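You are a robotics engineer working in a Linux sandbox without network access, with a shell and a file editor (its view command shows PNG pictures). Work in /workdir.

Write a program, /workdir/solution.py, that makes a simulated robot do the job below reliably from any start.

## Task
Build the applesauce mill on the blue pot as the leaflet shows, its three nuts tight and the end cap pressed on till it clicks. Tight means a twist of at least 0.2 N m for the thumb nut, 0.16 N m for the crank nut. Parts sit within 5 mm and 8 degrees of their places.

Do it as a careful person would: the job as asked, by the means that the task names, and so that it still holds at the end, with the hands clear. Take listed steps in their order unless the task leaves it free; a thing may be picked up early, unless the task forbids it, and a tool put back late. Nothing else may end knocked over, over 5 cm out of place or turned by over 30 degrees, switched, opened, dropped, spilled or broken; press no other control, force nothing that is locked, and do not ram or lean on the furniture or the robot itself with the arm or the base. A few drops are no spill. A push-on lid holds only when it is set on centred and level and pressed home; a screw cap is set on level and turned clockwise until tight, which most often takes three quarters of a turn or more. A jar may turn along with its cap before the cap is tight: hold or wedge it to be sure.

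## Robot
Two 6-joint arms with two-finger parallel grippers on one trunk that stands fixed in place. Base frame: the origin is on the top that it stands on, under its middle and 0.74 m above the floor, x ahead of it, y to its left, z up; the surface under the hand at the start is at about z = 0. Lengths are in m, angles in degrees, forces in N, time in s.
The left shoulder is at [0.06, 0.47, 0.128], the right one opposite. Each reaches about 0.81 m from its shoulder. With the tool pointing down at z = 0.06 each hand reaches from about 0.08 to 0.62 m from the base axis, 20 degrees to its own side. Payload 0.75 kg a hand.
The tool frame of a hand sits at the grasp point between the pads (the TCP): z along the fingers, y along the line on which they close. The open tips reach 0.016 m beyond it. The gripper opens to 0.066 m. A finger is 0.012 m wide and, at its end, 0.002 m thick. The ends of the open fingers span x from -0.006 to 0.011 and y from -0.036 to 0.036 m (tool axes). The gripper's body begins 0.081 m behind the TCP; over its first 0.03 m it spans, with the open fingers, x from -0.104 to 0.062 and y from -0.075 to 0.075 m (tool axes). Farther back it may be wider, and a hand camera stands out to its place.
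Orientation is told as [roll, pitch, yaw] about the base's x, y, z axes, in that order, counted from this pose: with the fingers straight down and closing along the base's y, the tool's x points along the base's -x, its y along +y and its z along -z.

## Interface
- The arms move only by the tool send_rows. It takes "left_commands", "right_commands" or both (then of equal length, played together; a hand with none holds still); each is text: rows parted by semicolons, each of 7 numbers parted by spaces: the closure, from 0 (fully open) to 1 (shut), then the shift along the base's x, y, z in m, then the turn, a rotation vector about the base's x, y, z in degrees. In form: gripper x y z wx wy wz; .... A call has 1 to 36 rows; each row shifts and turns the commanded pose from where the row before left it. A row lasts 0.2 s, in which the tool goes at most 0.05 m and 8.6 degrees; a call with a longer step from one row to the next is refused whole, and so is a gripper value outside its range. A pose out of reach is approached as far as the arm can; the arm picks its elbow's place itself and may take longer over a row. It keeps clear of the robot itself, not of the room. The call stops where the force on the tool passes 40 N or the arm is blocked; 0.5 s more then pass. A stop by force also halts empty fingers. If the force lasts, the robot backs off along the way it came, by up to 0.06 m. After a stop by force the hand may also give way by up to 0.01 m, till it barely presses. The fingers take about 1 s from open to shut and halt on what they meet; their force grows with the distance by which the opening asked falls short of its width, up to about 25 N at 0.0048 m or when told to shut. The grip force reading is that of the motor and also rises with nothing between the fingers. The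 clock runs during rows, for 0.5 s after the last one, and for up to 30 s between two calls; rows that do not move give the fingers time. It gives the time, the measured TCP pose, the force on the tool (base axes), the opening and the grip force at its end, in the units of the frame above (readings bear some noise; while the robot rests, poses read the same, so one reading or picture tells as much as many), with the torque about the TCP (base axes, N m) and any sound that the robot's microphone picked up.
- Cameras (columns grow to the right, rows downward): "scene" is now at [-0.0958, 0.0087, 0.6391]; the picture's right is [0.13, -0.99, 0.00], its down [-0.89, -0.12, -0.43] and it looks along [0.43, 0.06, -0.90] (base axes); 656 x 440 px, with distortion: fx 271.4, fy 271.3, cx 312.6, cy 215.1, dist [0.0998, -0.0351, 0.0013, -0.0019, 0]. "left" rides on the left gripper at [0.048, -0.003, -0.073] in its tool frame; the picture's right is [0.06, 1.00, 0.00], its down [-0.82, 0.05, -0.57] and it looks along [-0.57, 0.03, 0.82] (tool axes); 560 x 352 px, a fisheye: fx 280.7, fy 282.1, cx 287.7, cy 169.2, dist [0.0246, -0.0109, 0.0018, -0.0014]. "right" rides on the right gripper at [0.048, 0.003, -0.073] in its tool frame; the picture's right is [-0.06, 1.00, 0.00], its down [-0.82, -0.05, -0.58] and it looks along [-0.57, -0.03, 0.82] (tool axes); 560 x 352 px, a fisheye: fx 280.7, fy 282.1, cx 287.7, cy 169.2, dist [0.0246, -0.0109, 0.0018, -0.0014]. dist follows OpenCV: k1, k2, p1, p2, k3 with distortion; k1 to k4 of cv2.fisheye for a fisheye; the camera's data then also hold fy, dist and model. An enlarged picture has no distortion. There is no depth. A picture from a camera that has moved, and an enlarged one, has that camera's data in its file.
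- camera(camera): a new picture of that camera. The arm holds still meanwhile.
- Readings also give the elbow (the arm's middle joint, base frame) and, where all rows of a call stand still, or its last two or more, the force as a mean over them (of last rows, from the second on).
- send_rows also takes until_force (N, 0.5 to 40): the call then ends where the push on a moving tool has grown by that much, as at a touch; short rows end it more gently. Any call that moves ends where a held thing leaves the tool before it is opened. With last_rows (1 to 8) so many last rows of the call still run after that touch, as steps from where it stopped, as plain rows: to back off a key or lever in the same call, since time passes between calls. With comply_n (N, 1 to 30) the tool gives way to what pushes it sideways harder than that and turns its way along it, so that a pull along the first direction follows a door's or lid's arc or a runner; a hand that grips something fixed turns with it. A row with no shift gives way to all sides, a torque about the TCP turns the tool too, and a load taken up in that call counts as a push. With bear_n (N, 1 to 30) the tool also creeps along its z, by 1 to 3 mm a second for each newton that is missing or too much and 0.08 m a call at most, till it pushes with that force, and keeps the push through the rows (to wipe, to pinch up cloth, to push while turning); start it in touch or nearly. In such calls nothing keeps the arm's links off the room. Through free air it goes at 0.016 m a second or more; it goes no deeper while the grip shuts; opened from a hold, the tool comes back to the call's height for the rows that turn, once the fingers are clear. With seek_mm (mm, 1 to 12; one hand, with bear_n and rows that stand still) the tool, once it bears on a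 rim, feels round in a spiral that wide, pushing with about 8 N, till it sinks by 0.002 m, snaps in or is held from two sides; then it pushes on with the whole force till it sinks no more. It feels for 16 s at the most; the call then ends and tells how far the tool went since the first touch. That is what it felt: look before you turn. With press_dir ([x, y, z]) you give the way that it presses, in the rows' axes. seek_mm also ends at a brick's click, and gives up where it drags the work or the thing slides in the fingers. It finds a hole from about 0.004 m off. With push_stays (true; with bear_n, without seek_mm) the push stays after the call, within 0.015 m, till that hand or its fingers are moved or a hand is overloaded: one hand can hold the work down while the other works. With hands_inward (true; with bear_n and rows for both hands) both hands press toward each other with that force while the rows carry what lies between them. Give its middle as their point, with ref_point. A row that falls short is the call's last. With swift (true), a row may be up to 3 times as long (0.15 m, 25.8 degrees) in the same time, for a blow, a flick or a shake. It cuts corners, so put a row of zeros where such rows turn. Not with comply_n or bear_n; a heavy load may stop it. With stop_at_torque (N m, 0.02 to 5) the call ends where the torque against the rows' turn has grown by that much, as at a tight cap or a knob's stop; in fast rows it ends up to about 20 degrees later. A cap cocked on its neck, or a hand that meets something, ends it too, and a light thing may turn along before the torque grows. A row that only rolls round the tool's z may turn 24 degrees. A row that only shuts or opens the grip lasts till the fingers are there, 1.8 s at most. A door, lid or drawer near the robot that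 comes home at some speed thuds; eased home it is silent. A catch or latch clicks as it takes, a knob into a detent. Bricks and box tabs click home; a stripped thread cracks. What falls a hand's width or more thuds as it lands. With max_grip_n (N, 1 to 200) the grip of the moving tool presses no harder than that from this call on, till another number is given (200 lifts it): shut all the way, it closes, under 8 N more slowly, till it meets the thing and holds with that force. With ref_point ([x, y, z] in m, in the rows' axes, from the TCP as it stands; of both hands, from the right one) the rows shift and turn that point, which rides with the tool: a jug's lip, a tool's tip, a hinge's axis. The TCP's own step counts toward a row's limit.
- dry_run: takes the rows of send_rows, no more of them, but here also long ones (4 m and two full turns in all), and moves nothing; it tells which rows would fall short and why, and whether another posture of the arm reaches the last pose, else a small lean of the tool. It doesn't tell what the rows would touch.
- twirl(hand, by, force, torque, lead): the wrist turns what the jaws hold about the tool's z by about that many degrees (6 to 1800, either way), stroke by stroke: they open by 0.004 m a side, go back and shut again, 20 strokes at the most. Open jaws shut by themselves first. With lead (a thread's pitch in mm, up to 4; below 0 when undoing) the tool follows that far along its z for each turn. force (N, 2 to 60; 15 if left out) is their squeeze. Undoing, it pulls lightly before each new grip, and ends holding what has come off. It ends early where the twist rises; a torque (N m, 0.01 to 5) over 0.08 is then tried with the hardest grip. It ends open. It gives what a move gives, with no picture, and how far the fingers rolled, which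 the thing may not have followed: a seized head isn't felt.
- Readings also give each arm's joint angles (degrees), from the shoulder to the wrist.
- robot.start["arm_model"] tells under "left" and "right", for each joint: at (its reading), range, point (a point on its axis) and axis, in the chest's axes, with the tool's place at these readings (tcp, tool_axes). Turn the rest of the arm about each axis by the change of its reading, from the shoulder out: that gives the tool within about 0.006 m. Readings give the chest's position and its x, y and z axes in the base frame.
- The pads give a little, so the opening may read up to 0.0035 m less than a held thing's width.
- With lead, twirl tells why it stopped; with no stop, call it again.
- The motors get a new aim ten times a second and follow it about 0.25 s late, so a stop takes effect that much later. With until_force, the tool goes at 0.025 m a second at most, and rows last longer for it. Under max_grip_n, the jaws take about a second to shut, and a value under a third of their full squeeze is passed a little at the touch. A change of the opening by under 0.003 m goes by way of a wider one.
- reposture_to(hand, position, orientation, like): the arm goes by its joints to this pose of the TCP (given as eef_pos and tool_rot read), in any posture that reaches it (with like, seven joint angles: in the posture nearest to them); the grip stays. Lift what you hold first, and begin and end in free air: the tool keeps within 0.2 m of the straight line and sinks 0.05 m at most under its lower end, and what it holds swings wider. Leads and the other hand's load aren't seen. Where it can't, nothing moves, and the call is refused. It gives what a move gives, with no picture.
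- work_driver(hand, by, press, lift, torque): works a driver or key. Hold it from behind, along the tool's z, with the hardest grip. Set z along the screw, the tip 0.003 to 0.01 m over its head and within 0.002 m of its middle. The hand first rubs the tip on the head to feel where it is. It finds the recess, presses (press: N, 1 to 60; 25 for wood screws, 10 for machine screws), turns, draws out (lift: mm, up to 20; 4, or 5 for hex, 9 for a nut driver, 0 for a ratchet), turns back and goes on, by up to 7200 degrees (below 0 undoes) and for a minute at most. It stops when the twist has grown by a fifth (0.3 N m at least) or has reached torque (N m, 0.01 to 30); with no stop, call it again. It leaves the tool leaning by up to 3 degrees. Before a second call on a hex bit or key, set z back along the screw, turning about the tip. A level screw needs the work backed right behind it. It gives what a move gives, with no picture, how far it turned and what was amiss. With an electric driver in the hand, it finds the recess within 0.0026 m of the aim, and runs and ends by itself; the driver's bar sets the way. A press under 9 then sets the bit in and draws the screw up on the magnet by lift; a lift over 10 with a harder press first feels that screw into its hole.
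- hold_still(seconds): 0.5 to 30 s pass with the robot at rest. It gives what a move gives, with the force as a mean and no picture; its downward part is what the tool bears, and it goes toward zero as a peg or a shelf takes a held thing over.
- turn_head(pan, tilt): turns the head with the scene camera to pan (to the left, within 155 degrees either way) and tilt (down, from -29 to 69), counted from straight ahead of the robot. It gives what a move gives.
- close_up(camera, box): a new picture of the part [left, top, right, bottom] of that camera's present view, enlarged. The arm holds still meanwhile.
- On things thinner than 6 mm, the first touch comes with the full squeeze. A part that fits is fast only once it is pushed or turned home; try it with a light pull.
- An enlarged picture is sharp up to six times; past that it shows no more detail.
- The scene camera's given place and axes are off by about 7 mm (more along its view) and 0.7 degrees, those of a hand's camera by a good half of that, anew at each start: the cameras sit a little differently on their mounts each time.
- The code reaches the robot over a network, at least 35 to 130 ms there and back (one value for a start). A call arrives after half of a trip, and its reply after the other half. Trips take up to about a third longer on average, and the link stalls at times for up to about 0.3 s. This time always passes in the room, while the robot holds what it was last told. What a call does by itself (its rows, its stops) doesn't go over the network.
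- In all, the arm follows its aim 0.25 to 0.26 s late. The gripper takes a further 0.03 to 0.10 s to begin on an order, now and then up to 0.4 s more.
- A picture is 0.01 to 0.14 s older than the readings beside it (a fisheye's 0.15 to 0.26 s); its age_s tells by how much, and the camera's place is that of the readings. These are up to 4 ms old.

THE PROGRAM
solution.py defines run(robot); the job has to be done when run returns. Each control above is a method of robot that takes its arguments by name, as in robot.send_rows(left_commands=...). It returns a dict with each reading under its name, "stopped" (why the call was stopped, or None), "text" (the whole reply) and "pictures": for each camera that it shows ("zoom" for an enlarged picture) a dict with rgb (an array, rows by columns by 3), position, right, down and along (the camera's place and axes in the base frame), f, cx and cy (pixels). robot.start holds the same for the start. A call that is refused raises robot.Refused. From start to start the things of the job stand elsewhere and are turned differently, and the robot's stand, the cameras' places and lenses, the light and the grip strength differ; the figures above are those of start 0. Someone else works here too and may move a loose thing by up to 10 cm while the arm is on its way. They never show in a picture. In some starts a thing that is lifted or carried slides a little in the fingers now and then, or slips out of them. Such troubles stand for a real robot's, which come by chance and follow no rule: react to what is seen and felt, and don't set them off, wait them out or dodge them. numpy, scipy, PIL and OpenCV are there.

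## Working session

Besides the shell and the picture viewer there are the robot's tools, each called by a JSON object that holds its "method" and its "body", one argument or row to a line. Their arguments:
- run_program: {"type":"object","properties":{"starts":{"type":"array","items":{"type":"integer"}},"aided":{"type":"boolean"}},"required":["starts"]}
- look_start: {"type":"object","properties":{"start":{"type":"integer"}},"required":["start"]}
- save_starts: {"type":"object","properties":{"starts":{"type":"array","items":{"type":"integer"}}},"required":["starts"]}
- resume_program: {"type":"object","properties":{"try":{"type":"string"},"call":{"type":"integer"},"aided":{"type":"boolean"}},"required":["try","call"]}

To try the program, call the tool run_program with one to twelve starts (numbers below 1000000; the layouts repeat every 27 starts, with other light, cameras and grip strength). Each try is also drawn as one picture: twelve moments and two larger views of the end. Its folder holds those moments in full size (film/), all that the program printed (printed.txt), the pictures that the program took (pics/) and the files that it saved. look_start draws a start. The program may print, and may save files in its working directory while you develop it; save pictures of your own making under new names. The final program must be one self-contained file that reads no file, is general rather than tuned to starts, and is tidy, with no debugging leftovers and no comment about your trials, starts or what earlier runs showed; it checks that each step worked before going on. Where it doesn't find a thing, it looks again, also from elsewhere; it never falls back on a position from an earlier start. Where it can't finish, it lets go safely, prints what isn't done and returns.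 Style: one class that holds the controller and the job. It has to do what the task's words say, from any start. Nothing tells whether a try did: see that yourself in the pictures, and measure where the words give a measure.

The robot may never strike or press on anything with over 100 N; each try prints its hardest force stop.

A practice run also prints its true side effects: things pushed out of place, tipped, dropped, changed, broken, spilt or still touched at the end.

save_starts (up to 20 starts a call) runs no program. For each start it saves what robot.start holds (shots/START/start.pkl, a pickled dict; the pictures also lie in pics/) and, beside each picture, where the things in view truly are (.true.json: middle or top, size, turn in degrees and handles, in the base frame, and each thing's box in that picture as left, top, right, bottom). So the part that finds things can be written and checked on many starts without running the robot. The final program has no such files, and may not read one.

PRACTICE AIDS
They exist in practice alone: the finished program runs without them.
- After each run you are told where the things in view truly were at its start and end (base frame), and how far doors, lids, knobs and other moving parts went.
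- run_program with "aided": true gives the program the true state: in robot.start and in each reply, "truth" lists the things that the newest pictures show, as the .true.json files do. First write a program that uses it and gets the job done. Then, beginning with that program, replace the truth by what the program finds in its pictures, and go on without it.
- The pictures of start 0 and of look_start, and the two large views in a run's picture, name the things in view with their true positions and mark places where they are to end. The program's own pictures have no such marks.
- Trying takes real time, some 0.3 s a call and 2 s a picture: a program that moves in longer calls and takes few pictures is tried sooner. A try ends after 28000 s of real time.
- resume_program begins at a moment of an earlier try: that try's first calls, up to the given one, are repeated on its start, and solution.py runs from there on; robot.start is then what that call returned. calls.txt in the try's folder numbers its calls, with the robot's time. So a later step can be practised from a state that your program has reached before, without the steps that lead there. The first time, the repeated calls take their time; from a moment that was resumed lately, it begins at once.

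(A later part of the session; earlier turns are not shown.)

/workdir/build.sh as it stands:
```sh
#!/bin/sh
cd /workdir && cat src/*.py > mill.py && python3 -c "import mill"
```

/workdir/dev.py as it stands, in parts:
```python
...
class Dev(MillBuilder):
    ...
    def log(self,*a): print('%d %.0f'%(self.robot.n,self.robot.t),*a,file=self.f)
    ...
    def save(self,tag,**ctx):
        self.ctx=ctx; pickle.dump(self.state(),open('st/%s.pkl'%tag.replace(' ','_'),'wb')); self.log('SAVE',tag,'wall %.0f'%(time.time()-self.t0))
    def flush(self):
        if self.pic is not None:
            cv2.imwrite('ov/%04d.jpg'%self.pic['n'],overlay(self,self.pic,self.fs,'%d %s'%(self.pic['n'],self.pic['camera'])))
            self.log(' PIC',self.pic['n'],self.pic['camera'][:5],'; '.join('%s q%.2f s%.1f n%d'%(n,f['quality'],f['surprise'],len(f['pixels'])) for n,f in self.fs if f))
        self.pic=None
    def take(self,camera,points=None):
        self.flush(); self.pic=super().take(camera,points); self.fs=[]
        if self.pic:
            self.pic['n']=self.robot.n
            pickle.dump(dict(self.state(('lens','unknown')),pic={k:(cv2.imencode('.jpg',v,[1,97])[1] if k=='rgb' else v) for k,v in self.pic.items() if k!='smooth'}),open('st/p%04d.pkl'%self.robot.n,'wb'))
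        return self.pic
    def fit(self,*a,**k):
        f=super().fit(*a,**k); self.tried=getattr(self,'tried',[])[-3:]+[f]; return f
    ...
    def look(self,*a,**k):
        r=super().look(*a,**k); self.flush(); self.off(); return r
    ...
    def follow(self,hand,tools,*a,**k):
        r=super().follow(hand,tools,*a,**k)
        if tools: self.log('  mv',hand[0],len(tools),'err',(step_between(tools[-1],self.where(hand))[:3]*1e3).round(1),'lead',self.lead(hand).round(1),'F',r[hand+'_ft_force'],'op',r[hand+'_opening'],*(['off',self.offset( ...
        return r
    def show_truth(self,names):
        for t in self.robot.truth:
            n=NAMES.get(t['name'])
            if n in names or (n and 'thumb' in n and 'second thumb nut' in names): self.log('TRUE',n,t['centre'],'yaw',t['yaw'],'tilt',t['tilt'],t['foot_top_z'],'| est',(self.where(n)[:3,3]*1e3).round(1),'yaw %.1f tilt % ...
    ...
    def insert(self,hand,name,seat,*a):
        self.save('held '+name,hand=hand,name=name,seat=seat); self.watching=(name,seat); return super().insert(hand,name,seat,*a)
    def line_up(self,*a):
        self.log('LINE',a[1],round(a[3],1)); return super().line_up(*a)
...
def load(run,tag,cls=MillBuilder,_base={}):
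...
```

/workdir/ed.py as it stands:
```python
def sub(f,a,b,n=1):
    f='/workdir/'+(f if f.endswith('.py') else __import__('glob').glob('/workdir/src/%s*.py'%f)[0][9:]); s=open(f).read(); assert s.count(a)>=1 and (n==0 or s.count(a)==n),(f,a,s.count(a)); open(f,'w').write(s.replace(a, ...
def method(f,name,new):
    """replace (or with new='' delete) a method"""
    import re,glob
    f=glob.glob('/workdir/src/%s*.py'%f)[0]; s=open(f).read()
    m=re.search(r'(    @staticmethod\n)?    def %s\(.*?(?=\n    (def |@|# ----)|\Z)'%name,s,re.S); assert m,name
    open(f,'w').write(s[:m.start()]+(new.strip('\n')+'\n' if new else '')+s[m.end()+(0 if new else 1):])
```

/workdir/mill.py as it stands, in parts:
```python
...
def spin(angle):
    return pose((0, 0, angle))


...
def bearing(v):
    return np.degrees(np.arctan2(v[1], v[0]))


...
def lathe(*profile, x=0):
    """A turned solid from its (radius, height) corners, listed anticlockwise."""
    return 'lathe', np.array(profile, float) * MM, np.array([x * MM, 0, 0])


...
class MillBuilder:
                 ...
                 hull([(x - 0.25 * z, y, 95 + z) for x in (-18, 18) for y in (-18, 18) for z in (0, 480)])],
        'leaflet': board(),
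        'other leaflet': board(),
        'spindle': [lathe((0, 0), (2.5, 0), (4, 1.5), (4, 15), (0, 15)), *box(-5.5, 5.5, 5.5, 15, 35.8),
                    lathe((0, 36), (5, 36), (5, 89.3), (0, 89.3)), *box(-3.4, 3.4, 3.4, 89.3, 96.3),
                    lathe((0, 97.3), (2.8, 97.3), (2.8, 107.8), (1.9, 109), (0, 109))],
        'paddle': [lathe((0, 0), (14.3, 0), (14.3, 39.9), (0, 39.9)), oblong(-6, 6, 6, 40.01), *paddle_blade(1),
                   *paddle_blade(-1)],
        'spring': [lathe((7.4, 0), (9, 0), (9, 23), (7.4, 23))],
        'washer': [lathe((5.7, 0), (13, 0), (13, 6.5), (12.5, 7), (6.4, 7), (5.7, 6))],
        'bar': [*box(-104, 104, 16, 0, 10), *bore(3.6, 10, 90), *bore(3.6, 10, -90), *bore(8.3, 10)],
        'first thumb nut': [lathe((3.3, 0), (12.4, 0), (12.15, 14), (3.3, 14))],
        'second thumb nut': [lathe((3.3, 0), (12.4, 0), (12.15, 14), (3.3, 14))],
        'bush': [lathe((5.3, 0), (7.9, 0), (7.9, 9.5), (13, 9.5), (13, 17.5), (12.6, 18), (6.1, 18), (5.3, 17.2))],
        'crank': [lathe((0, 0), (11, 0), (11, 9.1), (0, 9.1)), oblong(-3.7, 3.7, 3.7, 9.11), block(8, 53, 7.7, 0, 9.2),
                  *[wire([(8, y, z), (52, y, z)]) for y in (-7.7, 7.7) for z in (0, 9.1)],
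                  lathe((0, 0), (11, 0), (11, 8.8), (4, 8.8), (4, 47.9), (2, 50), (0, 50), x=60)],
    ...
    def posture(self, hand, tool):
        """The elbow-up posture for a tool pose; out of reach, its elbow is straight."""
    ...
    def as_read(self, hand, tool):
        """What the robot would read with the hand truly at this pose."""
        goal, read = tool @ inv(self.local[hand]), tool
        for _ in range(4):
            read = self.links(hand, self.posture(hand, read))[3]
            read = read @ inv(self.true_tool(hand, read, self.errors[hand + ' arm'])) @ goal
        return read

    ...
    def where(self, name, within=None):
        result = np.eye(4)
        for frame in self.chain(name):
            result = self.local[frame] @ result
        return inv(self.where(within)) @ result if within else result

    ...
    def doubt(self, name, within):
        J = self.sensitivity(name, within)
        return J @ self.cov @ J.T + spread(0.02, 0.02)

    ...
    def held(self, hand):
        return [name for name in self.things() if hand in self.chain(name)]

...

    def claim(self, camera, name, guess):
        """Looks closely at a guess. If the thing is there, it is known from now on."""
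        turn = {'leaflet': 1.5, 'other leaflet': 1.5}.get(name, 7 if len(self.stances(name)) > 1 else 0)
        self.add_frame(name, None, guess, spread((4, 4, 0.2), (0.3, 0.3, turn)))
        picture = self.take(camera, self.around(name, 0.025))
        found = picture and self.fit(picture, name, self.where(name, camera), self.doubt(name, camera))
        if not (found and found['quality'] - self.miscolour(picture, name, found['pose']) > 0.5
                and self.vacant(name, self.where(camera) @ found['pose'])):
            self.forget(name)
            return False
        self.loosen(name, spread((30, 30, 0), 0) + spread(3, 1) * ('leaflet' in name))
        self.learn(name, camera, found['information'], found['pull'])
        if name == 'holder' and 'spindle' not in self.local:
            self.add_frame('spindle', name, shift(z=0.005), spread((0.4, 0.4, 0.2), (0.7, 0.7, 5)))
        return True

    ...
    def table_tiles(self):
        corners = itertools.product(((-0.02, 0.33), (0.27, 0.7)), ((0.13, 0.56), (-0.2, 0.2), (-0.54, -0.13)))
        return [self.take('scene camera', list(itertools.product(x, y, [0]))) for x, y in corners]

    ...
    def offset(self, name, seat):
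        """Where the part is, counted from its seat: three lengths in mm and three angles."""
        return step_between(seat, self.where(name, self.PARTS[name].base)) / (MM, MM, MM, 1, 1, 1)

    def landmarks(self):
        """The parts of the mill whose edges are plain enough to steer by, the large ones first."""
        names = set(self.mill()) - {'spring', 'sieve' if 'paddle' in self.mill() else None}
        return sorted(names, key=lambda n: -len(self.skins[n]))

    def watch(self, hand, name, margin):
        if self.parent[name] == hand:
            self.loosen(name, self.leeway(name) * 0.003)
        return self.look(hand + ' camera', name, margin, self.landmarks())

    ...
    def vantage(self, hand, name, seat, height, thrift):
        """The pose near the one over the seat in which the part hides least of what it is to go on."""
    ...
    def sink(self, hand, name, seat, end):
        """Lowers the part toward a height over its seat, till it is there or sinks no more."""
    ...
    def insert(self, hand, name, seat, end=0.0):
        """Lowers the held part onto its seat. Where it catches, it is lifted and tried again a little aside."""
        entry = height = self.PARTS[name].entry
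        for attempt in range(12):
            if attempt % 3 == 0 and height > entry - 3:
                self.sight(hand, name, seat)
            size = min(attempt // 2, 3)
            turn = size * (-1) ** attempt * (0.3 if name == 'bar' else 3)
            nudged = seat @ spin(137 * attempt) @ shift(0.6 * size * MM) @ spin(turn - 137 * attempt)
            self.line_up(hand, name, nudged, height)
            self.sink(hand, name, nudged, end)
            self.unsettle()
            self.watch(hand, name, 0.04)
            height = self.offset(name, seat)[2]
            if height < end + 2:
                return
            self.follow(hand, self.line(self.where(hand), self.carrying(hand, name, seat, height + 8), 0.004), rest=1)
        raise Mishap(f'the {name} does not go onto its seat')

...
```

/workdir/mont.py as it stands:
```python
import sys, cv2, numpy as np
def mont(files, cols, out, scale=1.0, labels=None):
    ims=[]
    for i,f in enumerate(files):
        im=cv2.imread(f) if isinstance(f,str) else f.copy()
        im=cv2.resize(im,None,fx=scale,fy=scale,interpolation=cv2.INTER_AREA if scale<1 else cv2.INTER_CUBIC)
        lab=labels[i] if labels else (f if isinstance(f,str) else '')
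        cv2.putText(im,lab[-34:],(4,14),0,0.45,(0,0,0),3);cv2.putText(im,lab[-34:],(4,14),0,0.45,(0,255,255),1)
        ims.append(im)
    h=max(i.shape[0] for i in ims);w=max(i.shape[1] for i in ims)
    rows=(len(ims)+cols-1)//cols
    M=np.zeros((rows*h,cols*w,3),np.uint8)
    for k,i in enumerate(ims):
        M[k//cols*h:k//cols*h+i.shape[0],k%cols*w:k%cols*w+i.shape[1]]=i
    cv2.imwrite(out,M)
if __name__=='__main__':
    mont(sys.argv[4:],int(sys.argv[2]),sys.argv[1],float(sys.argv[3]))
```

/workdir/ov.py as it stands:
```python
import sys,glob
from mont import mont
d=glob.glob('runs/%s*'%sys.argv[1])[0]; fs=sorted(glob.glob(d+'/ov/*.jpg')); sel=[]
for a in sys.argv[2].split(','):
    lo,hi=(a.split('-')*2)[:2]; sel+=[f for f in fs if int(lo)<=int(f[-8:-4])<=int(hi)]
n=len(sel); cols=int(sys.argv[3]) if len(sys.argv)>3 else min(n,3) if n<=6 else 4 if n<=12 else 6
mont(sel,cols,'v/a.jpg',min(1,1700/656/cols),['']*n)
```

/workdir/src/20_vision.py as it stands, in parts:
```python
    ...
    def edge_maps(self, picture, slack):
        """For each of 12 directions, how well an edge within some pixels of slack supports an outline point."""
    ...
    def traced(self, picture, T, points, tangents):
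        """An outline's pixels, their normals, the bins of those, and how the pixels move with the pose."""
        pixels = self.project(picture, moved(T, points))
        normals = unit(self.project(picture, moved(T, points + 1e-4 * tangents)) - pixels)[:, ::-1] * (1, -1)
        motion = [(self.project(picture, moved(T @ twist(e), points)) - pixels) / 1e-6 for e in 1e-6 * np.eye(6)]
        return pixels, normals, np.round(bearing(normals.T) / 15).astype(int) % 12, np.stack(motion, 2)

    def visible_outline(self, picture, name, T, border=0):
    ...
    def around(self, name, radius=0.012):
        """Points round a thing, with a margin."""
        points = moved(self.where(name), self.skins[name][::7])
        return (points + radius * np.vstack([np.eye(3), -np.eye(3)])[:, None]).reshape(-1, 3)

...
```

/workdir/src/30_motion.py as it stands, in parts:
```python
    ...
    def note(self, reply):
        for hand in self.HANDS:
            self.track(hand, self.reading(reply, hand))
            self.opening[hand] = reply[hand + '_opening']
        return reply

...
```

View /workdir/v/a.jpg

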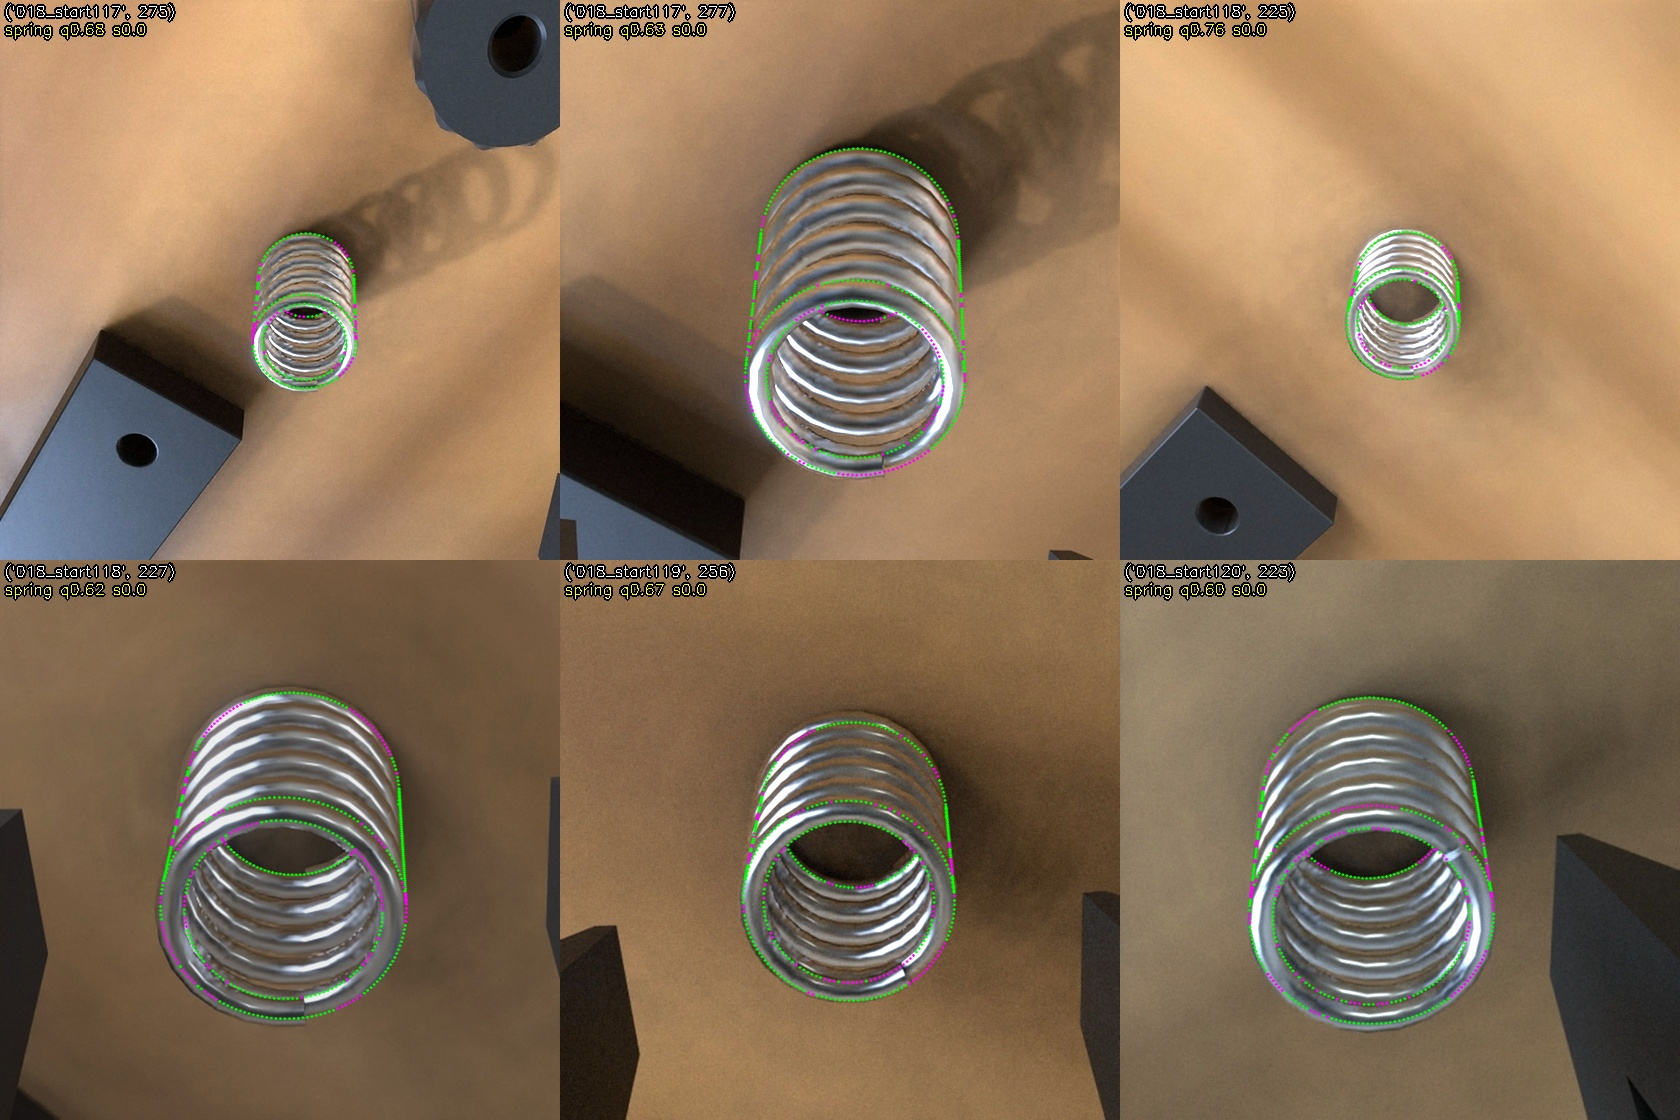

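```bash
cd /workdir && cat > /tmp/e.py <<'EOF'
from ed import *
sub('00',"lathe((7.4, 0), (9, 0), (9, 23), (7.4, 23))","lathe((6.9, 1), (8.55, 1), (8.55, 21.8), (6.9, 21.8))")
sub('60',"if height < end + 2:","if height < end + 3.5:")
sub('50',"""        found = picture and self.fit(picture, name, self.where(name, camera), self.doubt(name, camera))
        if not""","""        found = picture and self.fit(picture, name, self.where(name, camera), self.doubt(name, camera))
        if found and name in ('pot', 'bowl', 'paddle'):
            self.local[name] = guess @ self.best_turn(picture, name, found['pose'])
            found = self.fit(picture, name, self.where(name, camera), self.doubt(name, camera))
        if not""")
sub('50',"""    def claim(self, camera, name, guess):""",'''    def best_turn(self, picture, name, T):
        """The turn about its own axis with which a thing at pose T in the camera's frame matches the picture best."""
        def score(turn):
            pixels, _, bins, _ = self.traced(picture, T @ turn, *self.visible_outline(picture, name, T @ turn))
            x, y = np.round(pixels).astype(int).T
            return (self.edge_maps(picture, 2)[bins, y, x] - 0.2).sum()

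        return max((spin(a) for a in range(0, 180, 3)), key=score)

    def claim(self, camera, name, guess):''')
sub('50',"((-0.02, 0.33), (0.27, 0.7))","((-0.02, 0.33), (0.27, 0.75))")
EOF
python3 /tmp/e.py && ./build.sh && OMP_NUM_THREADS=1 python3 - <<'EOF'
from dev import *
for r in ('018_start117','018_start119'):
    m=load(r,17); c='scene camera'; f=m.fit(m.pic,'pot',m.where('pot',c),m.doubt('pot',c)); t=time.time()
    print(bearing((m.where('pot')@m.best_turn(m.pic,'pot',f['pose']))[:,0]),time.time()-t)
EOF
```

```text
174.0 0.42847537994384766
-90.00000000000001 0.427837610244751
```

{"method": "run_program", "body": {
  "starts": [121,123,124,125],
  "aided": true
}}

```text
start 121: the program ran to its end; ended at 560 s after 387 calls; force stops 0; side effects: mill nut is still touched; picture: runs/019_start121/film.png
truly, at the start (base frame, m): enamel pot middle [0.257, 0.079, 0.04], turned -90.0 degrees; pot collar middle [0.266, -0.145, 0.009], turned -90.0 degrees; mill bowl middle [0.377, 0.357, 0.051], turned -89.0 degrees; sieve disc middle [0.13, 0.311, 0.011], turned -53.0 degrees; spindle middle [0.393, -0.315, 0.06], turned -82.0 degrees; sweep paddle middle [0.258, -0.33, 0.02], turned -66.0 degrees; spring middle [0.439, -0.417, 0.012], turned -63.0 degrees; thrust washer middle [0.263, 0.244, 0.004], turned -171.0 degrees; bridge bar middle [0.39, -0.162, 0.005], turned -93.0 degrees; bearing bush middle [0.099, 0.019, 0.009], turned 93.0 degrees; crank middle [0.418, 0.039, 0.025], turned 78.0 degrees; wooden grip middle [0.447, -0.184, 0.016], turned 34.0 degrees; thumb nut middle [0.237, 0.472, 0.007], turned -77.0 degrees; thumb nut middle [0.238, 0.364, 0.007], turned 134.0 degrees; crank nut middle [0.538, -0.217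, 0.008], turned 96.0 degrees; end cap middle [0.467, -0.329, 0.008], turned -108.0 degrees
truly, at the end (base frame, m): enamel pot middle [0.257, 0.079, 0.04], turned -90.0 degrees; pot collar middle [0.257, 0.08, 0.083], turned -62.0 degrees; mill bowl middle [0.256, 0.082, 0.125], turned -155.0 degrees; sieve disc middle [0.255, 0.083, 0.089], turned -60.0 degrees; spindle middle [0.257, 0.082, 0.139], turned -38.0 degrees; sweep paddle middle [0.256, 0.083, 0.102], turned 52.0 degrees; spring middle [0.257, 0.083, 0.134], turned 2.0 degrees; thrust washer middle [0.258, 0.081, 0.149], turned 105.0 degrees; bridge bar middle [0.256, 0.083, 0.158], turned 25.0 degrees; bearing bush middle [0.099, 0.019, 0.009], turned 93.0 degrees; crank middle [0.418, 0.039, 0.025], turned 78.0 degrees; wooden grip middle [0.447, -0.184, 0.016], turned 34.0 degrees; thumb nut middle [0.237, 0.472, 0.007], turned -77.0 degrees; thumb nut middle [0.343, 0.11, 0.185], turned 111.0 degrees; crank nut middle [0.538, -0.217, 0.008], turned 96.0 degrees; end cap middle [0.467, -0.329, 0.008], turned -108.0 degrees

start 123: the program crashed; ended at 111 s after 94 calls; force stops 0; side effects: none; picture: runs/019_start123/film.png
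truly, at the start (base frame, m): enamel pot middle [0.385, 0.141, 0.04], turned 159.0 degrees; pot collar middle [0.316, -0.095, 0.009], turned -90.0 degrees; mill bowl middle [0.44, 0.388, 0.051], turned -91.0 degrees; sieve disc middle [0.154, 0.324, 0.011], turned -86.0 degrees; spindle middle [0.533, -0.159, 0.06], turned -120.0 degrees; sweep paddle middle [0.232, -0.26, 0.02], turned -127.0 degrees; spring middle [0.368, -0.293, 0.012], turned -67.0 degrees; thrust washer middle [0.267, 0.384, 0.004], turned 109.0 degrees; bridge bar middle [0.446, -0.11, 0.005], turned -90.0 degrees; bearing bush middle [0.204, 0.424, 0.009], turned -41.0 degrees; crank middle [0.168, 0.149, 0.025], turned 3.0 degrees; wooden grip middle [0.497, -0.056, 0.016], turned 101.0 degrees; thumb nut middle [0.22, 0.528, 0.007], turned 111.0 degrees; thumb nut middle [0.274, 0.309, 0.007], turned 85.0 degrees; crank nut middle [0.448, -0.262, 0.008], turned -109.0 degrees; end cap middle [0.407, -0.326, 0.008], turned -97.0 degrees
truly, at the end (base frame, m): enamel pot middle [0.385, 0.141, 0.04], turned 159.0 degrees; pot collar middle [0.385, 0.141, 0.083], turned -128.0 degrees; mill bowl middle [0.386, 0.141, 0.125], turned -136.0 degrees; sieve disc middle [0.157, 0.249, 0.011], turned -90.0 degrees; spindle middle [0.533, -0.159, 0.06], turned -120.0 degrees; sweep paddle middle [0.232, -0.26, 0.02], turned -127.0 degrees; spring middle [0.368, -0.293, 0.012], turned -67.0 degrees; thrust washer middle [0.267, 0.384, 0.004], turned 109.0 degrees; bridge bar middle [0.446, -0.11, 0.005], turned -90.0 degrees; bearing bush middle [0.204, 0.424, 0.009], turned -41.0 degrees; crank middle [0.168, 0.149, 0.025], turned 3.0 degrees; wooden grip middle [0.497, -0.056, 0.016], turned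 101.0 degrees; thumb nut middle [0.22, 0.528, 0.007], turned 111.0 degrees; thumb nut middle [0.274, 0.309, 0.007], turned 85.0 degrees; crank nut middle [0.448, -0.262, 0.008], turned -109.0 degrees; end cap middle [0.407, -0.326, 0.008], turned -97.0 degrees
Traceback (most recent call last):
  File "solution.py", line 5, in run
    for n in list(m.PARTS)[:8]: m.add_part(n)
                                ~~~~~~~~~~^^^
  File "/workdir/dev.py", line 91, in add_part
    self.save('before '+name); super().add_part(name)
                               ~~~~~~~~~~~~~~~~^^^^^^
  File "/workdir/mill.py", line 1304, in add_part
    hand, seat = self.fetch(name)
                 ~~~~~~~~~~^^^^^^
  File "/workdir/mill.py", line 1288, in fetch
    self.pick(hand, name, grasp)
    ~~~~~~~~~^^^^^^^^^^^^^^^^^^^
  File "/workdir/dev.py", line 84, in pick
    self.log('PICK',name,hand,'tilt %.0f'%(180-lean(grasp))); super().pick(hand,name,grasp)
                                                              ~~~~~~~~~~~~^^^^^^^^^^^^^^^^^
  File "/workdir/mill.py", line 1126, in pick
    raise Mishap(f'the {name} is not where it was')
RuntimeError: the sieve is not where it was

start 124: the program ran to its end; ended at 619 s after 479 calls; force stops 0; side effects: mill nut is still touched; picture: runs/019_start124/film.png
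truly, at the start (base frame, m): enamel pot middle [0.252, 0.06, 0.04], turned -12.0 degrees; pot collar middle [0.266, -0.145, 0.009], turned -90.0 degrees; mill bowl middle [0.379, 0.332, 0.051], turned -91.0 degrees; sieve disc middle [0.085, 0.269, 0.011], turned 99.0 degrees; spindle middle [0.475, -0.281, 0.06], turned -74.0 degrees; sweep paddle middle [0.261, -0.331, 0.02], turned -174.0 degrees; spring middle [0.403, -0.428, 0.012], turned 148.0 degrees; thrust washer middle [0.463, 0.48, 0.004], turned -105.0 degrees; bridge bar middle [0.391, -0.205, 0.005], turned -89.0 degrees; bearing bush middle [0.261, 0.22, 0.009], turned 22.0 degrees; crank middle [0.441, -0.102, 0.025], turned -95.0 degrees; wooden grip middle [0.543, -0.225, 0.016], turned 65.0 degrees; thumb nut middle [0.16, 0.371, 0.007], turned -168.0 degrees; thumb nut middle [0.228, 0.448, 0.007], turned 14.0 degrees; crank nut middle [0.147, -0.279, 0.008], turned -42.0 degrees; end cap middle [0.459, -0.379, 0.008], turned 106.0 degrees
truly, at the end (base frame, m): enamel pot middle [0.252, 0.06, 0.04], turned -12.0 degrees; pot collar middle [0.253, 0.06, 0.083], turned -73.0 degrees; mill bowl middle [0.252, 0.061, 0.125], turned -155.0 degrees; sieve disc middle [0.251, 0.062, 0.089], turned 126.0 degrees; spindle middle [0.251, 0.063, 0.139], turned -33.0 degrees; sweep paddle middle [0.251, 0.063, 0.102], turned -33.0 degrees; spring middle [0.251, 0.063, 0.134], turned -87.0 degrees; bridge bar middle [0.252, 0.061, 0.158], turned -155.0 degrees; bearing bush middle [0.261, 0.22, 0.009], turned 22.0 degrees; crank middle [0.441, -0.102, 0.025], turned -95.0 degrees; wooden grip middle [0.543, -0.225, 0.016], turned 65.0 degrees; thumb nut middle [0.344, 0.101, 0.197], turned -74.0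 degrees; thumb nut middle [0.228, 0.448, 0.007], turned 14.0 degrees; crank nut middle [0.147, -0.279, 0.008], turned -42.0 degrees; end cap middle [0.459, -0.379, 0.008], turned 106.0 degrees; yellow pop stick middle [0.28, -0.725, 0.047], turned -90.0 degrees

start 125: the program ran to its end; ended at 607 s after 399 calls; force stops 0; side effects: mill nut is still touched; picture: runs/019_start125/film.png
truly, at the start (base frame, m): enamel pot middle [0.321, 0.068, 0.04], turned -94.0 degrees; pot collar middle [0.299, -0.145, 0.009], turned -89.0 degrees; mill bowl middle [0.452, 0.434, 0.051], turned 104.0 degrees; sieve disc middle [0.137, 0.152, 0.011], turned 56.0 degrees; spindle middle [0.457, -0.336, 0.06], turned -93.0 degrees; sweep paddle middle [0.076, -0.228, 0.02], turned 92.0 degrees; spring middle [0.529, -0.36, 0.012], turned 141.0 degrees; thrust washer middle [0.413, 0.251, 0.004], turned 76.0 degrees; bridge bar middle [0.516, -0.248, 0.005], turned -4.0 degrees; bearing bush middle [0.364, 0.269, 0.009], turned 93.0 degrees; crank middle [0.463, 0.108, 0.025], turned -3.0 degrees; wooden grip middle [0.493, -0.109, 0.016], turned 66.0 degrees; thumb nut middle [0.283, 0.331, 0.007], turned 15.0 degrees; thumb nut middle [0.474, 0.236, 0.007], turned 109.0 degrees; crank nut middle [0.596, -0.332, 0.008], turned -167.0 degrees; end cap middle [0.102, -0.056, 0.008], turned 77.0 degrees
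truly, at the end (base frame, m): enamel pot middle [0.321, 0.068, 0.04], turned -94.0 degrees; pot collar middle [0.321, 0.067, 0.083], turned -137.0 degrees; mill bowl middle [0.32, 0.069, 0.125], turned 34.0 degrees; sieve disc middle [0.32, 0.069, 0.089], turned 59.0 degrees; spindle middle [0.32, 0.07, 0.139], turned -42.0 degrees; sweep paddle middle [0.32, 0.069, 0.102], turned 138.0 degrees; thrust washer middle [0.32, 0.07, 0.149], turned 33.0 degrees; bridge bar middle [0.32, 0.07, 0.158], turned 34.0 degrees; bearing bush middle [0.364, 0.269, 0.009], turned 93.0 degrees; crank middle [0.463, 0.108, 0.025], turned -3.0 degrees; wooden grip middle [0.493, -0.109, 0.016], turned 66.0 degrees; thumb nut middle [0.401, 0.108, 0.187], turned -10.0 degrees; thumb nut middle [0.474, 0.236, 0.007], turned 109.0 degrees; crank nut middle [0.596, -0.332, 0.008], turned -167.0 degrees; end cap middle [0.102, -0.056, 0.008], turned 77.0 degrees; red pop mould middle [0.278, -0.566, 0.032], turned -86.0 degrees
```

```bash
cd /workdir; cat > sm.sh <<'EOF'
#!/bin/sh
# sm.sh RUNPREFIX: one-line summary per try
for d in /workdir/runs/$1*; do echo "== $(basename $d)"; grep -E "SURVEY|LINE|PICK|MISHAP|TEXT|DONE" $d/log.txt | sed -E 's/\[array.*//; s/^([0-9]+) [0-9]+ /\1 /; s/first thumb nut/tn1/; s/second thumb nut/tn2/; s/LINE [a-z12 ]+ ([-0-9.]+)$/L\1/; s/PICK (.*) (l|r)[a-z]+ tilt /\1 \2/' | cut -c1-${2:-160} | tr '\n' ';'; echo; done
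EOF
chmod +x sm.sh; ./sm.sh 019; tail -n 4 runs/019_start12[145]/log.txt | cut -c1-200; python3 - <<'EOF'
import glob
from mont import mont
fs=[f for s in (121,124,125) for f in sorted(glob.glob('runs/019_start%d/ov/*.jpg'%s))[-3:]]
mont(fs,3,'v/a.jpg',0.85,['']*9)
EOF
```

```text
== 019_start121
31 SURVEY [] ;31 collar r0;48 L6;59 bowl l21;75 L18;86 L12.6;102 sieve l0;118 L10;126 L7.4;141 spindle r15;157 L16;169 paddle r0;186 paddle l0;205 L111;226 spring r0;244 spring l0;263 L71;278 L4.3;290 washer l0;305 L48;321 bar r15;339 bar l0;353 L39;370 tn1 l0;
== 019_start123
31 SURVEY ['crank 53mm 179deg'] ;31 collar l0;48 L6;60 bowl l21;77 L18;90 sieve l0;
== 019_start124
36 SURVEY [] ;36 collar r0;53 L6;69 bowl l21;87 L18;103 sieve l0;119 L10;135 spindle r15;152 L16;169 paddle r0;186 paddle l0;204 L111;227 spring r0;245 spring l0;264 L71;280 L4.1;291 washer l0;309 L48;325 bar r0;342 bar l0;358 L39;445 tn1 l15;464 tn1 l0;
== 019_start125
39 SURVEY [] ;39 collar r0;57 L6;74 bowl l21;92 L18;110 sieve l0;126 L10;143 spindle r30;160 L16;173 paddle r0;190 paddle l0;207 L111;221 L73.4;238 spring r0;256 spring l0;275 L71;297 washer l0;314 L48;331 bar r0;348 bar l0;367 L39;383 tn1 l0;
==> runs/019_start121/log.txt <==
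386 559     off [  1.59 -11.41  15.81   2.5    0.23   0.03]
387 559  PIC 387 left  bowl q0.83 s2.5 n63; collar q0.95 s4.2 n32; bar q0.85 s1.8 n187; paddle q0.62 s1.6 n48; first thumb nut q0.73 s0.7 n124
387 559     off [  1.51 -11.42  15.46   2.48   0.39  -0.3 ]
387 559 SAVE sighted wall 744

==> runs/019_start124/log.txt <==
478 618     off [10.7  -4.45 27.51 -0.2   0.2  -0.54]
479 618  PIC 479 left  bowl q0.77 s2.3 n66; collar q0.98 s4.3 n31; bar q0.88 s2.6 n186; first thumb nut q0.79 s0.3 n126
479 618     off [11.02 -4.23 27.22 -0.1   0.43 -0.62]
479 618 SAVE sighted wall 825

==> runs/019_start125/log.txt <==
398 606     off [ -0.33 -12.25  16.46   2.17  -0.08  -0.07]
399 606  PIC 399 left  bowl q0.76 s2.2 n57; collar q0.99 s2.6 n34; bar q0.89 s3.3 n194; paddle q0.92 s2.3 n49; first thumb nut q0.77 s0.6 n146
399 606     off [ -0.94 -12.35  16.97   2.06  -0.38   0.02]
399 606 SAVE sighted wall 749
```

View /workdir/v/a.jpg

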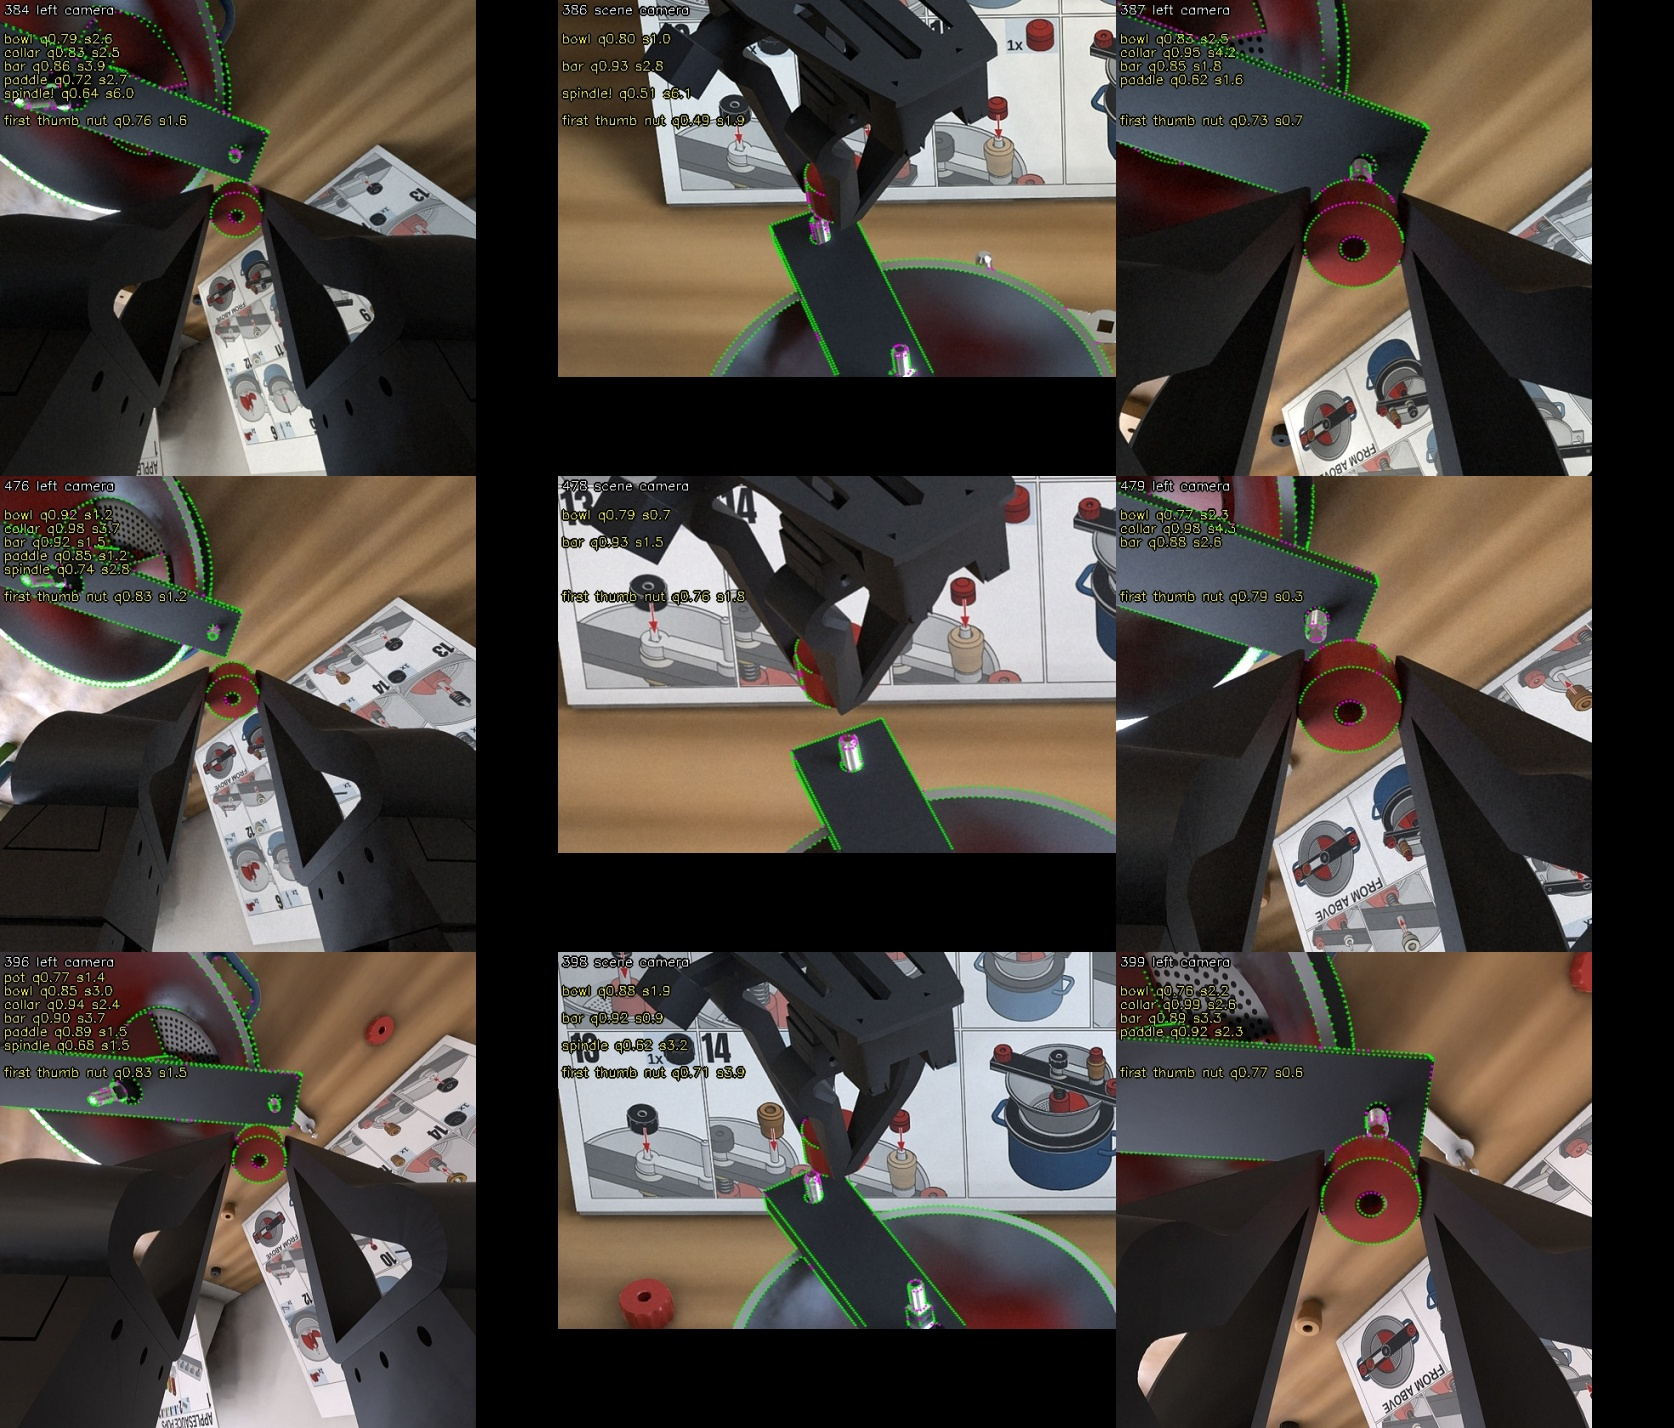

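```bash
cd /workdir && grep TRUE runs/019_start121/log.txt | tail -9 | cut -c1-170; cat > /tmp/e.py <<'EOF'
from ed import *
sub('dev.py',"""        r=super().follow(hand,tools,*a,**k)
""","""        pre=(self.aim[hand].copy(),self.posture(hand,self.read[hand]),[self.posture(hand,self.as_read(hand,t)) for t in tools],self.droop[hand].copy())
        r=super().follow(hand,tools,*a,**k)
        pickle.dump((self.robot.n,hand,*pre,self.aim[hand].copy(),self.posture(hand,self.read[hand]),(a or [k.get('free',True)])[0],self.held(hand),r[hand+'_ft_force'],r[hand+'_ft_torque']),open('moves.pkl','ab'))
""")
EOF
python3 /tmp/e.py; cat > solution.py <<'EOF'
import sys; sys.path.insert(0,'/workdir')
from dev import *
def run(robot):
    m=Dev(robot,'019_start121/st/sighted.pkl'); hand,n,seat=m.ctx['hand'],m.ctx['name'],m.ctx['seat']
    m.line_up(hand,n,seat,11); m.sink(hand,n,seat,6); m.watch(hand,n,0.04); m.look('scene camera',n,0.03,m.landmarks()); m.show_truth([n]); m.save('on',hand=hand,name=n,seat=seat)
    for by in (90,360,720,1800,1800):
        r=m.note(m.robot.twirl(hand=hand,by=by,force=12,torque=0.25,lead=1)); m.log(r['text'][:900]); m.log('off',m.offset(n,seat),m.posture(hand,m.read[hand]))
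        m.take('scene camera',m.around(n,0.05)); m.take('left camera',m.around(n,0.05)); m.flush()
        m.log([ (t['name'],t['centre'],t['yaw'],t['tilt']) for t in m.robot.truth if t['name'] in('thumb nut','bridge bar','enamel pot')])
        if r['stopped']: break
EOF
```

```text
370 537 TRUE pot [0.257, 0.079, 0.04] yaw -90.0 tilt 0 [0.0, 0.08] | est [258.4  83.6   0.4] yaw 89.7 tilt 0.3
370 537 TRUE collar [0.257, 0.08, 0.083] yaw -62.0 tilt 0 [0.074, 0.092] | est [258.   84.3  74.4] yaw 29.6 tilt 0.3
370 537 TRUE bowl [0.256, 0.082, 0.125] yaw -155.0 tilt 0 [0.074, 0.175] | est [258.   84.3  74.4] yaw 26.0 tilt 0.3
370 537 TRUE sieve [0.255, 0.083, 0.089] yaw -60.0 tilt 0 [0.078, 0.1] | est [258.6  84.9  78.4] yaw -4.2 tilt 0.3
370 537 TRUE spindle [0.257, 0.082, 0.139] yaw -38.0 tilt 3 [0.084, 0.194] | est [258.6  84.9  84.4] yaw 52.0 tilt 0.3
370 537 TRUE paddle [0.256, 0.083, 0.102] yaw 52.0 tilt 0 [0.082, 0.122] | est [258.6  84.9  82.4] yaw -126.2 tilt 0.3
370 537 TRUE spring [0.257, 0.083, 0.134] yaw 2.0 tilt 0 [0.122, 0.145] | est [258.5  84.7 122.4] yaw 69.0 tilt 0.3
370 537 TRUE washer [0.258, 0.081, 0.149] yaw 105.0 tilt 0 [0.145, 0.152] | est [258.4  84.6 145.4] yaw -81.1 tilt 0.3
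370 537 TRUE bar [0.256, 0.083, 0.158] yaw 25.0 tilt 0 [0.153, 0.163] | est [257.8  84.  154.4] yaw -154.3 tilt 0.3
```

{"method": "resume_program", "body": {
  "try": "019_start121",
  "call": 387,
  "aided": true
}}

```text
start 121: the program ran to its end; ended at 611 s after 14 calls; force stops 0; side effects: mill nut is still touched; picture: runs/020_start121/film.png
truly, at the start (base frame, m): enamel pot middle [0.257, 0.079, 0.04], turned -90.0 degrees; pot collar middle [0.266, -0.145, 0.009], turned -90.0 degrees; mill bowl middle [0.377, 0.357, 0.051], turned -89.0 degrees; sieve disc middle [0.13, 0.311, 0.011], turned -53.0 degrees; spindle middle [0.393, -0.315, 0.06], turned -82.0 degrees; sweep paddle middle [0.258, -0.33, 0.02], turned -66.0 degrees; spring middle [0.439, -0.417, 0.012], turned -63.0 degrees; thrust washer middle [0.263, 0.244, 0.004], turned -171.0 degrees; bridge bar middle [0.39, -0.162, 0.005], turned -93.0 degrees; bearing bush middle [0.099, 0.019, 0.009], turned 93.0 degrees; crank middle [0.418, 0.039, 0.025], turned 78.0 degrees; wooden grip middle [0.447, -0.184, 0.016], turned 34.0 degrees; thumb nut middle [0.237, 0.472, 0.007], turned -77.0 degrees; thumb nut middle [0.238, 0.364, 0.007], turned 134.0 degrees; crank nut middle [0.538, -0.217, 0.008], turned 96.0 degrees; end cap middle [0.467, -0.329, 0.008], turned -108.0 degrees
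truly, at the end (base frame, m): enamel pot middle [0.257, 0.079, 0.04], turned -90.0 degrees; pot collar middle [0.256, 0.081, 0.083], turned -62.0 degrees; mill bowl middle [0.255, 0.083, 0.125], turned -153.0 degrees; sieve disc middle [0.254, 0.084, 0.089], turned -58.0 degrees; spindle middle [0.256, 0.083, 0.139], turned -36.0 degrees; sweep paddle middle [0.255, 0.084, 0.102], turned 54.0 degrees; spring middle [0.256, 0.084, 0.134], turned 4.0 degrees; thrust washer middle [0.257, 0.082, 0.149], turned 107.0 degrees; bridge bar middle [0.256, 0.084, 0.158], turned 27.0 degrees; bearing bush middle [0.099, 0.019, 0.009], turned 93.0 degrees; crank middle [0.418, 0.039, 0.025], turned 78.0 degrees; wooden grip middle [0.447, -0.184, 0.016], turned 34.0 degrees; thumb nut middle [0.237, 0.472, 0.007], turned -77.0 degrees; thumb nut middle [0.335, 0.123, 0.175], turned -72.0 degrees; crank nut middle [0.538, -0.217, 0.008], turned 96.0 degrees; end cap middle [0.467, -0.329, 0.008], turned -108.0 degrees
```

```bash
cd /workdir; grep -v "^right_\|^chest\|^head\|joints allow" runs/020_start121/log.txt | cut -c1-330 | head -70; python3 ov.py 020 0-999 4
```

```text
387 0 LINE first thumb nut 11
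388 561   mv l 2 err [ 0.2 -2.2 -5.2] lead [ 0.2 -0.7  0.4 -0.1 -0.2  0.1] F [10.7, -12.4, 4.1] op 0.0232 off [-0.8 -1.8 15.8  0.9 -0.  -0. ]
389 562   mv l 1 err [0.1 0.  0.6] lead [ 0.1 -0.6  0.4 -0.  -0.1 -0. ] F [8.8, -12.4, 3.9] op 0.0232 off [ 0.1 -0.1 18.6 -0.2  0.1 -0.1]
390 563   mv l 1 err [0.2 0.7 0.6] lead [-0.2  0.   0.2  0.1 -0.  -0.1] F [7.7, -9.6, 4.1] op 0.0232 off [ 0.5  0.5 16.6 -0.1 -0.  -0.1]
391 564   mv l 1 err [0.1 0.3 0.7] lead [-0.2  0.7  0.1 -0.   0.2 -0.1] F [4.7, -4.5, 4.5] op 0.0232 off [ 0.3  0.2 15.2 -0.3 -0.2 -0.1]
392 565   mv l 2 err [ 0.1 -0.  -1.9] lead [-0.1  0.9 -0.3 -0.1  0.7 -0. ] F [5.8, -5.7, 4.7] op 0.0232 off [ 0.1 -0.2  8.3 -0.3 -0.1  0.1]
393 566   mv l 2 err [0.  0.5 2.7] lead [-0.1  1.1  0.3 -0.2 -0.   0.3] F [6.0, -5.4, 14.5] op 0.0232 off [ 0.3  0.3  6.  -0.4 -0.1  0.3]
394 566  PIC 394 left  bowl q0.93 s3.3 n53; collar q0.97 s3.1 n42; bar q0.89 s3.2 n154; paddle q0.70 s4.9 n28; first thumb nut q0.73 s0.6 n135
394 566     off [ 0.59 -1.08  5.7  -0.11 -0.22 -0.25]
395 566  PIC 395 scene bowl q0.92 s3.3 n181; bar q0.49 s1.4 n237; spindle q0.44 s5.2 n103; first thumb nut* q0.67 s2.1 n37
395 566     off [ 0.37  1.35  7.32  2.68 -3.7   0.01]
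395 566 TRUE first thumb nut [0.237, 0.472, 0.007] yaw -77.0 tilt 0 [0.0, 0.014] | est [337.1 126.5 170.8] yaw -18.9 tilt 4.4
395 566 TRUE first thumb nut [0.336, 0.121, 0.176] yaw 111.0 tilt 0 [0.169, 0.183] | est [337.1 126.5 170.8] yaw -18.9 tilt 4.4
395 566 SAVE on wall 14
396 574    TEXT twirl None ['fingers rolled: 90.0', 'strokes: 2']
396 574 time_s: 574.5
left_eef_pos: [0.3318, 0.1194, 0.186]
left_tool_rot: [2.0, -4.6, -138.9]
left_ft_force: [1.9, -2.5, 4.3]
left_mean force: [1.36, -1.38, 4.38]
left_ft_torque: [0.22, 0.05, -0.04]
left_opening: 0.0376
left_gripper_force: 0.0
left_joint angles: [50.2, 15.3, 0.0, 77.9, 4.5, 84.7, -89.0]
left_elbow: [0.147, 0.3652, 0.402]
fingers rolled: 90.0
strokes: 2
396 574 off [  0.07   1.18   5.11  -1.71  -5.59 -89.53] [-50.15  26.49  66.75  -4.57  84.67  89.01]
397 574  PIC 397 scene 
398 574  PIC 398 left  
398 574 [('enamel pot', [0.257, 0.079, 0.04], -90.0, 0), ('bridge bar', [0.255, 0.083, 0.158], 26.0, 0), ('thumb nut', [0.237, 0.472, 0.007], -77.0, 0), ('thumb nut', [0.336, 0.121, 0.176], 21.0, 0)]
399 611    TEXT twirl the arm has no room for the strokes ['fingers rolled: 94.0', 'strokes: 4', 'stopped: the arm has no room for the strokes']
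399 611 time_s: 611.2
left_eef_pos: [0.3321, 0.1211, 0.1858]
left_tool_rot: [4.5, -0.2, 153.8]
left_ft_force: [0.1, -0.5, 0.4]
left_ft_torque: [0.11, 0.05, 0.04]
left_opening: 0.0252
left_gripper_force: 11.5
left_joint angles: [50.2, 15.4, 0.0, 77.8, 4.2, 85.1, -156.4]
left_elbow: [0.1481, 0.3649, 0.401]
fingers rolled: 94.0
strokes: 4
stopped: the arm has no room for the strokes
399 611 off [   0.5     2.06    4.86   -4.72   -5.29 -156.75] [-50.14  26.59  66.62  -4.21  85.16 156.35]
400 611  PIC 400 scene 
401 611  PIC 401 left  
401 611 [('enamel pot', [0.257, 0.079, 0.04], -90.0, 0), ('bridge bar', [0.256, 0.084, 0.158], 27.0, 0), ('thumb nut', [0.237, 0.472, 0.007], -77.0, 0), ('thumb nut', [0.335, 0.123, 0.175], -72.0, 0)]
```

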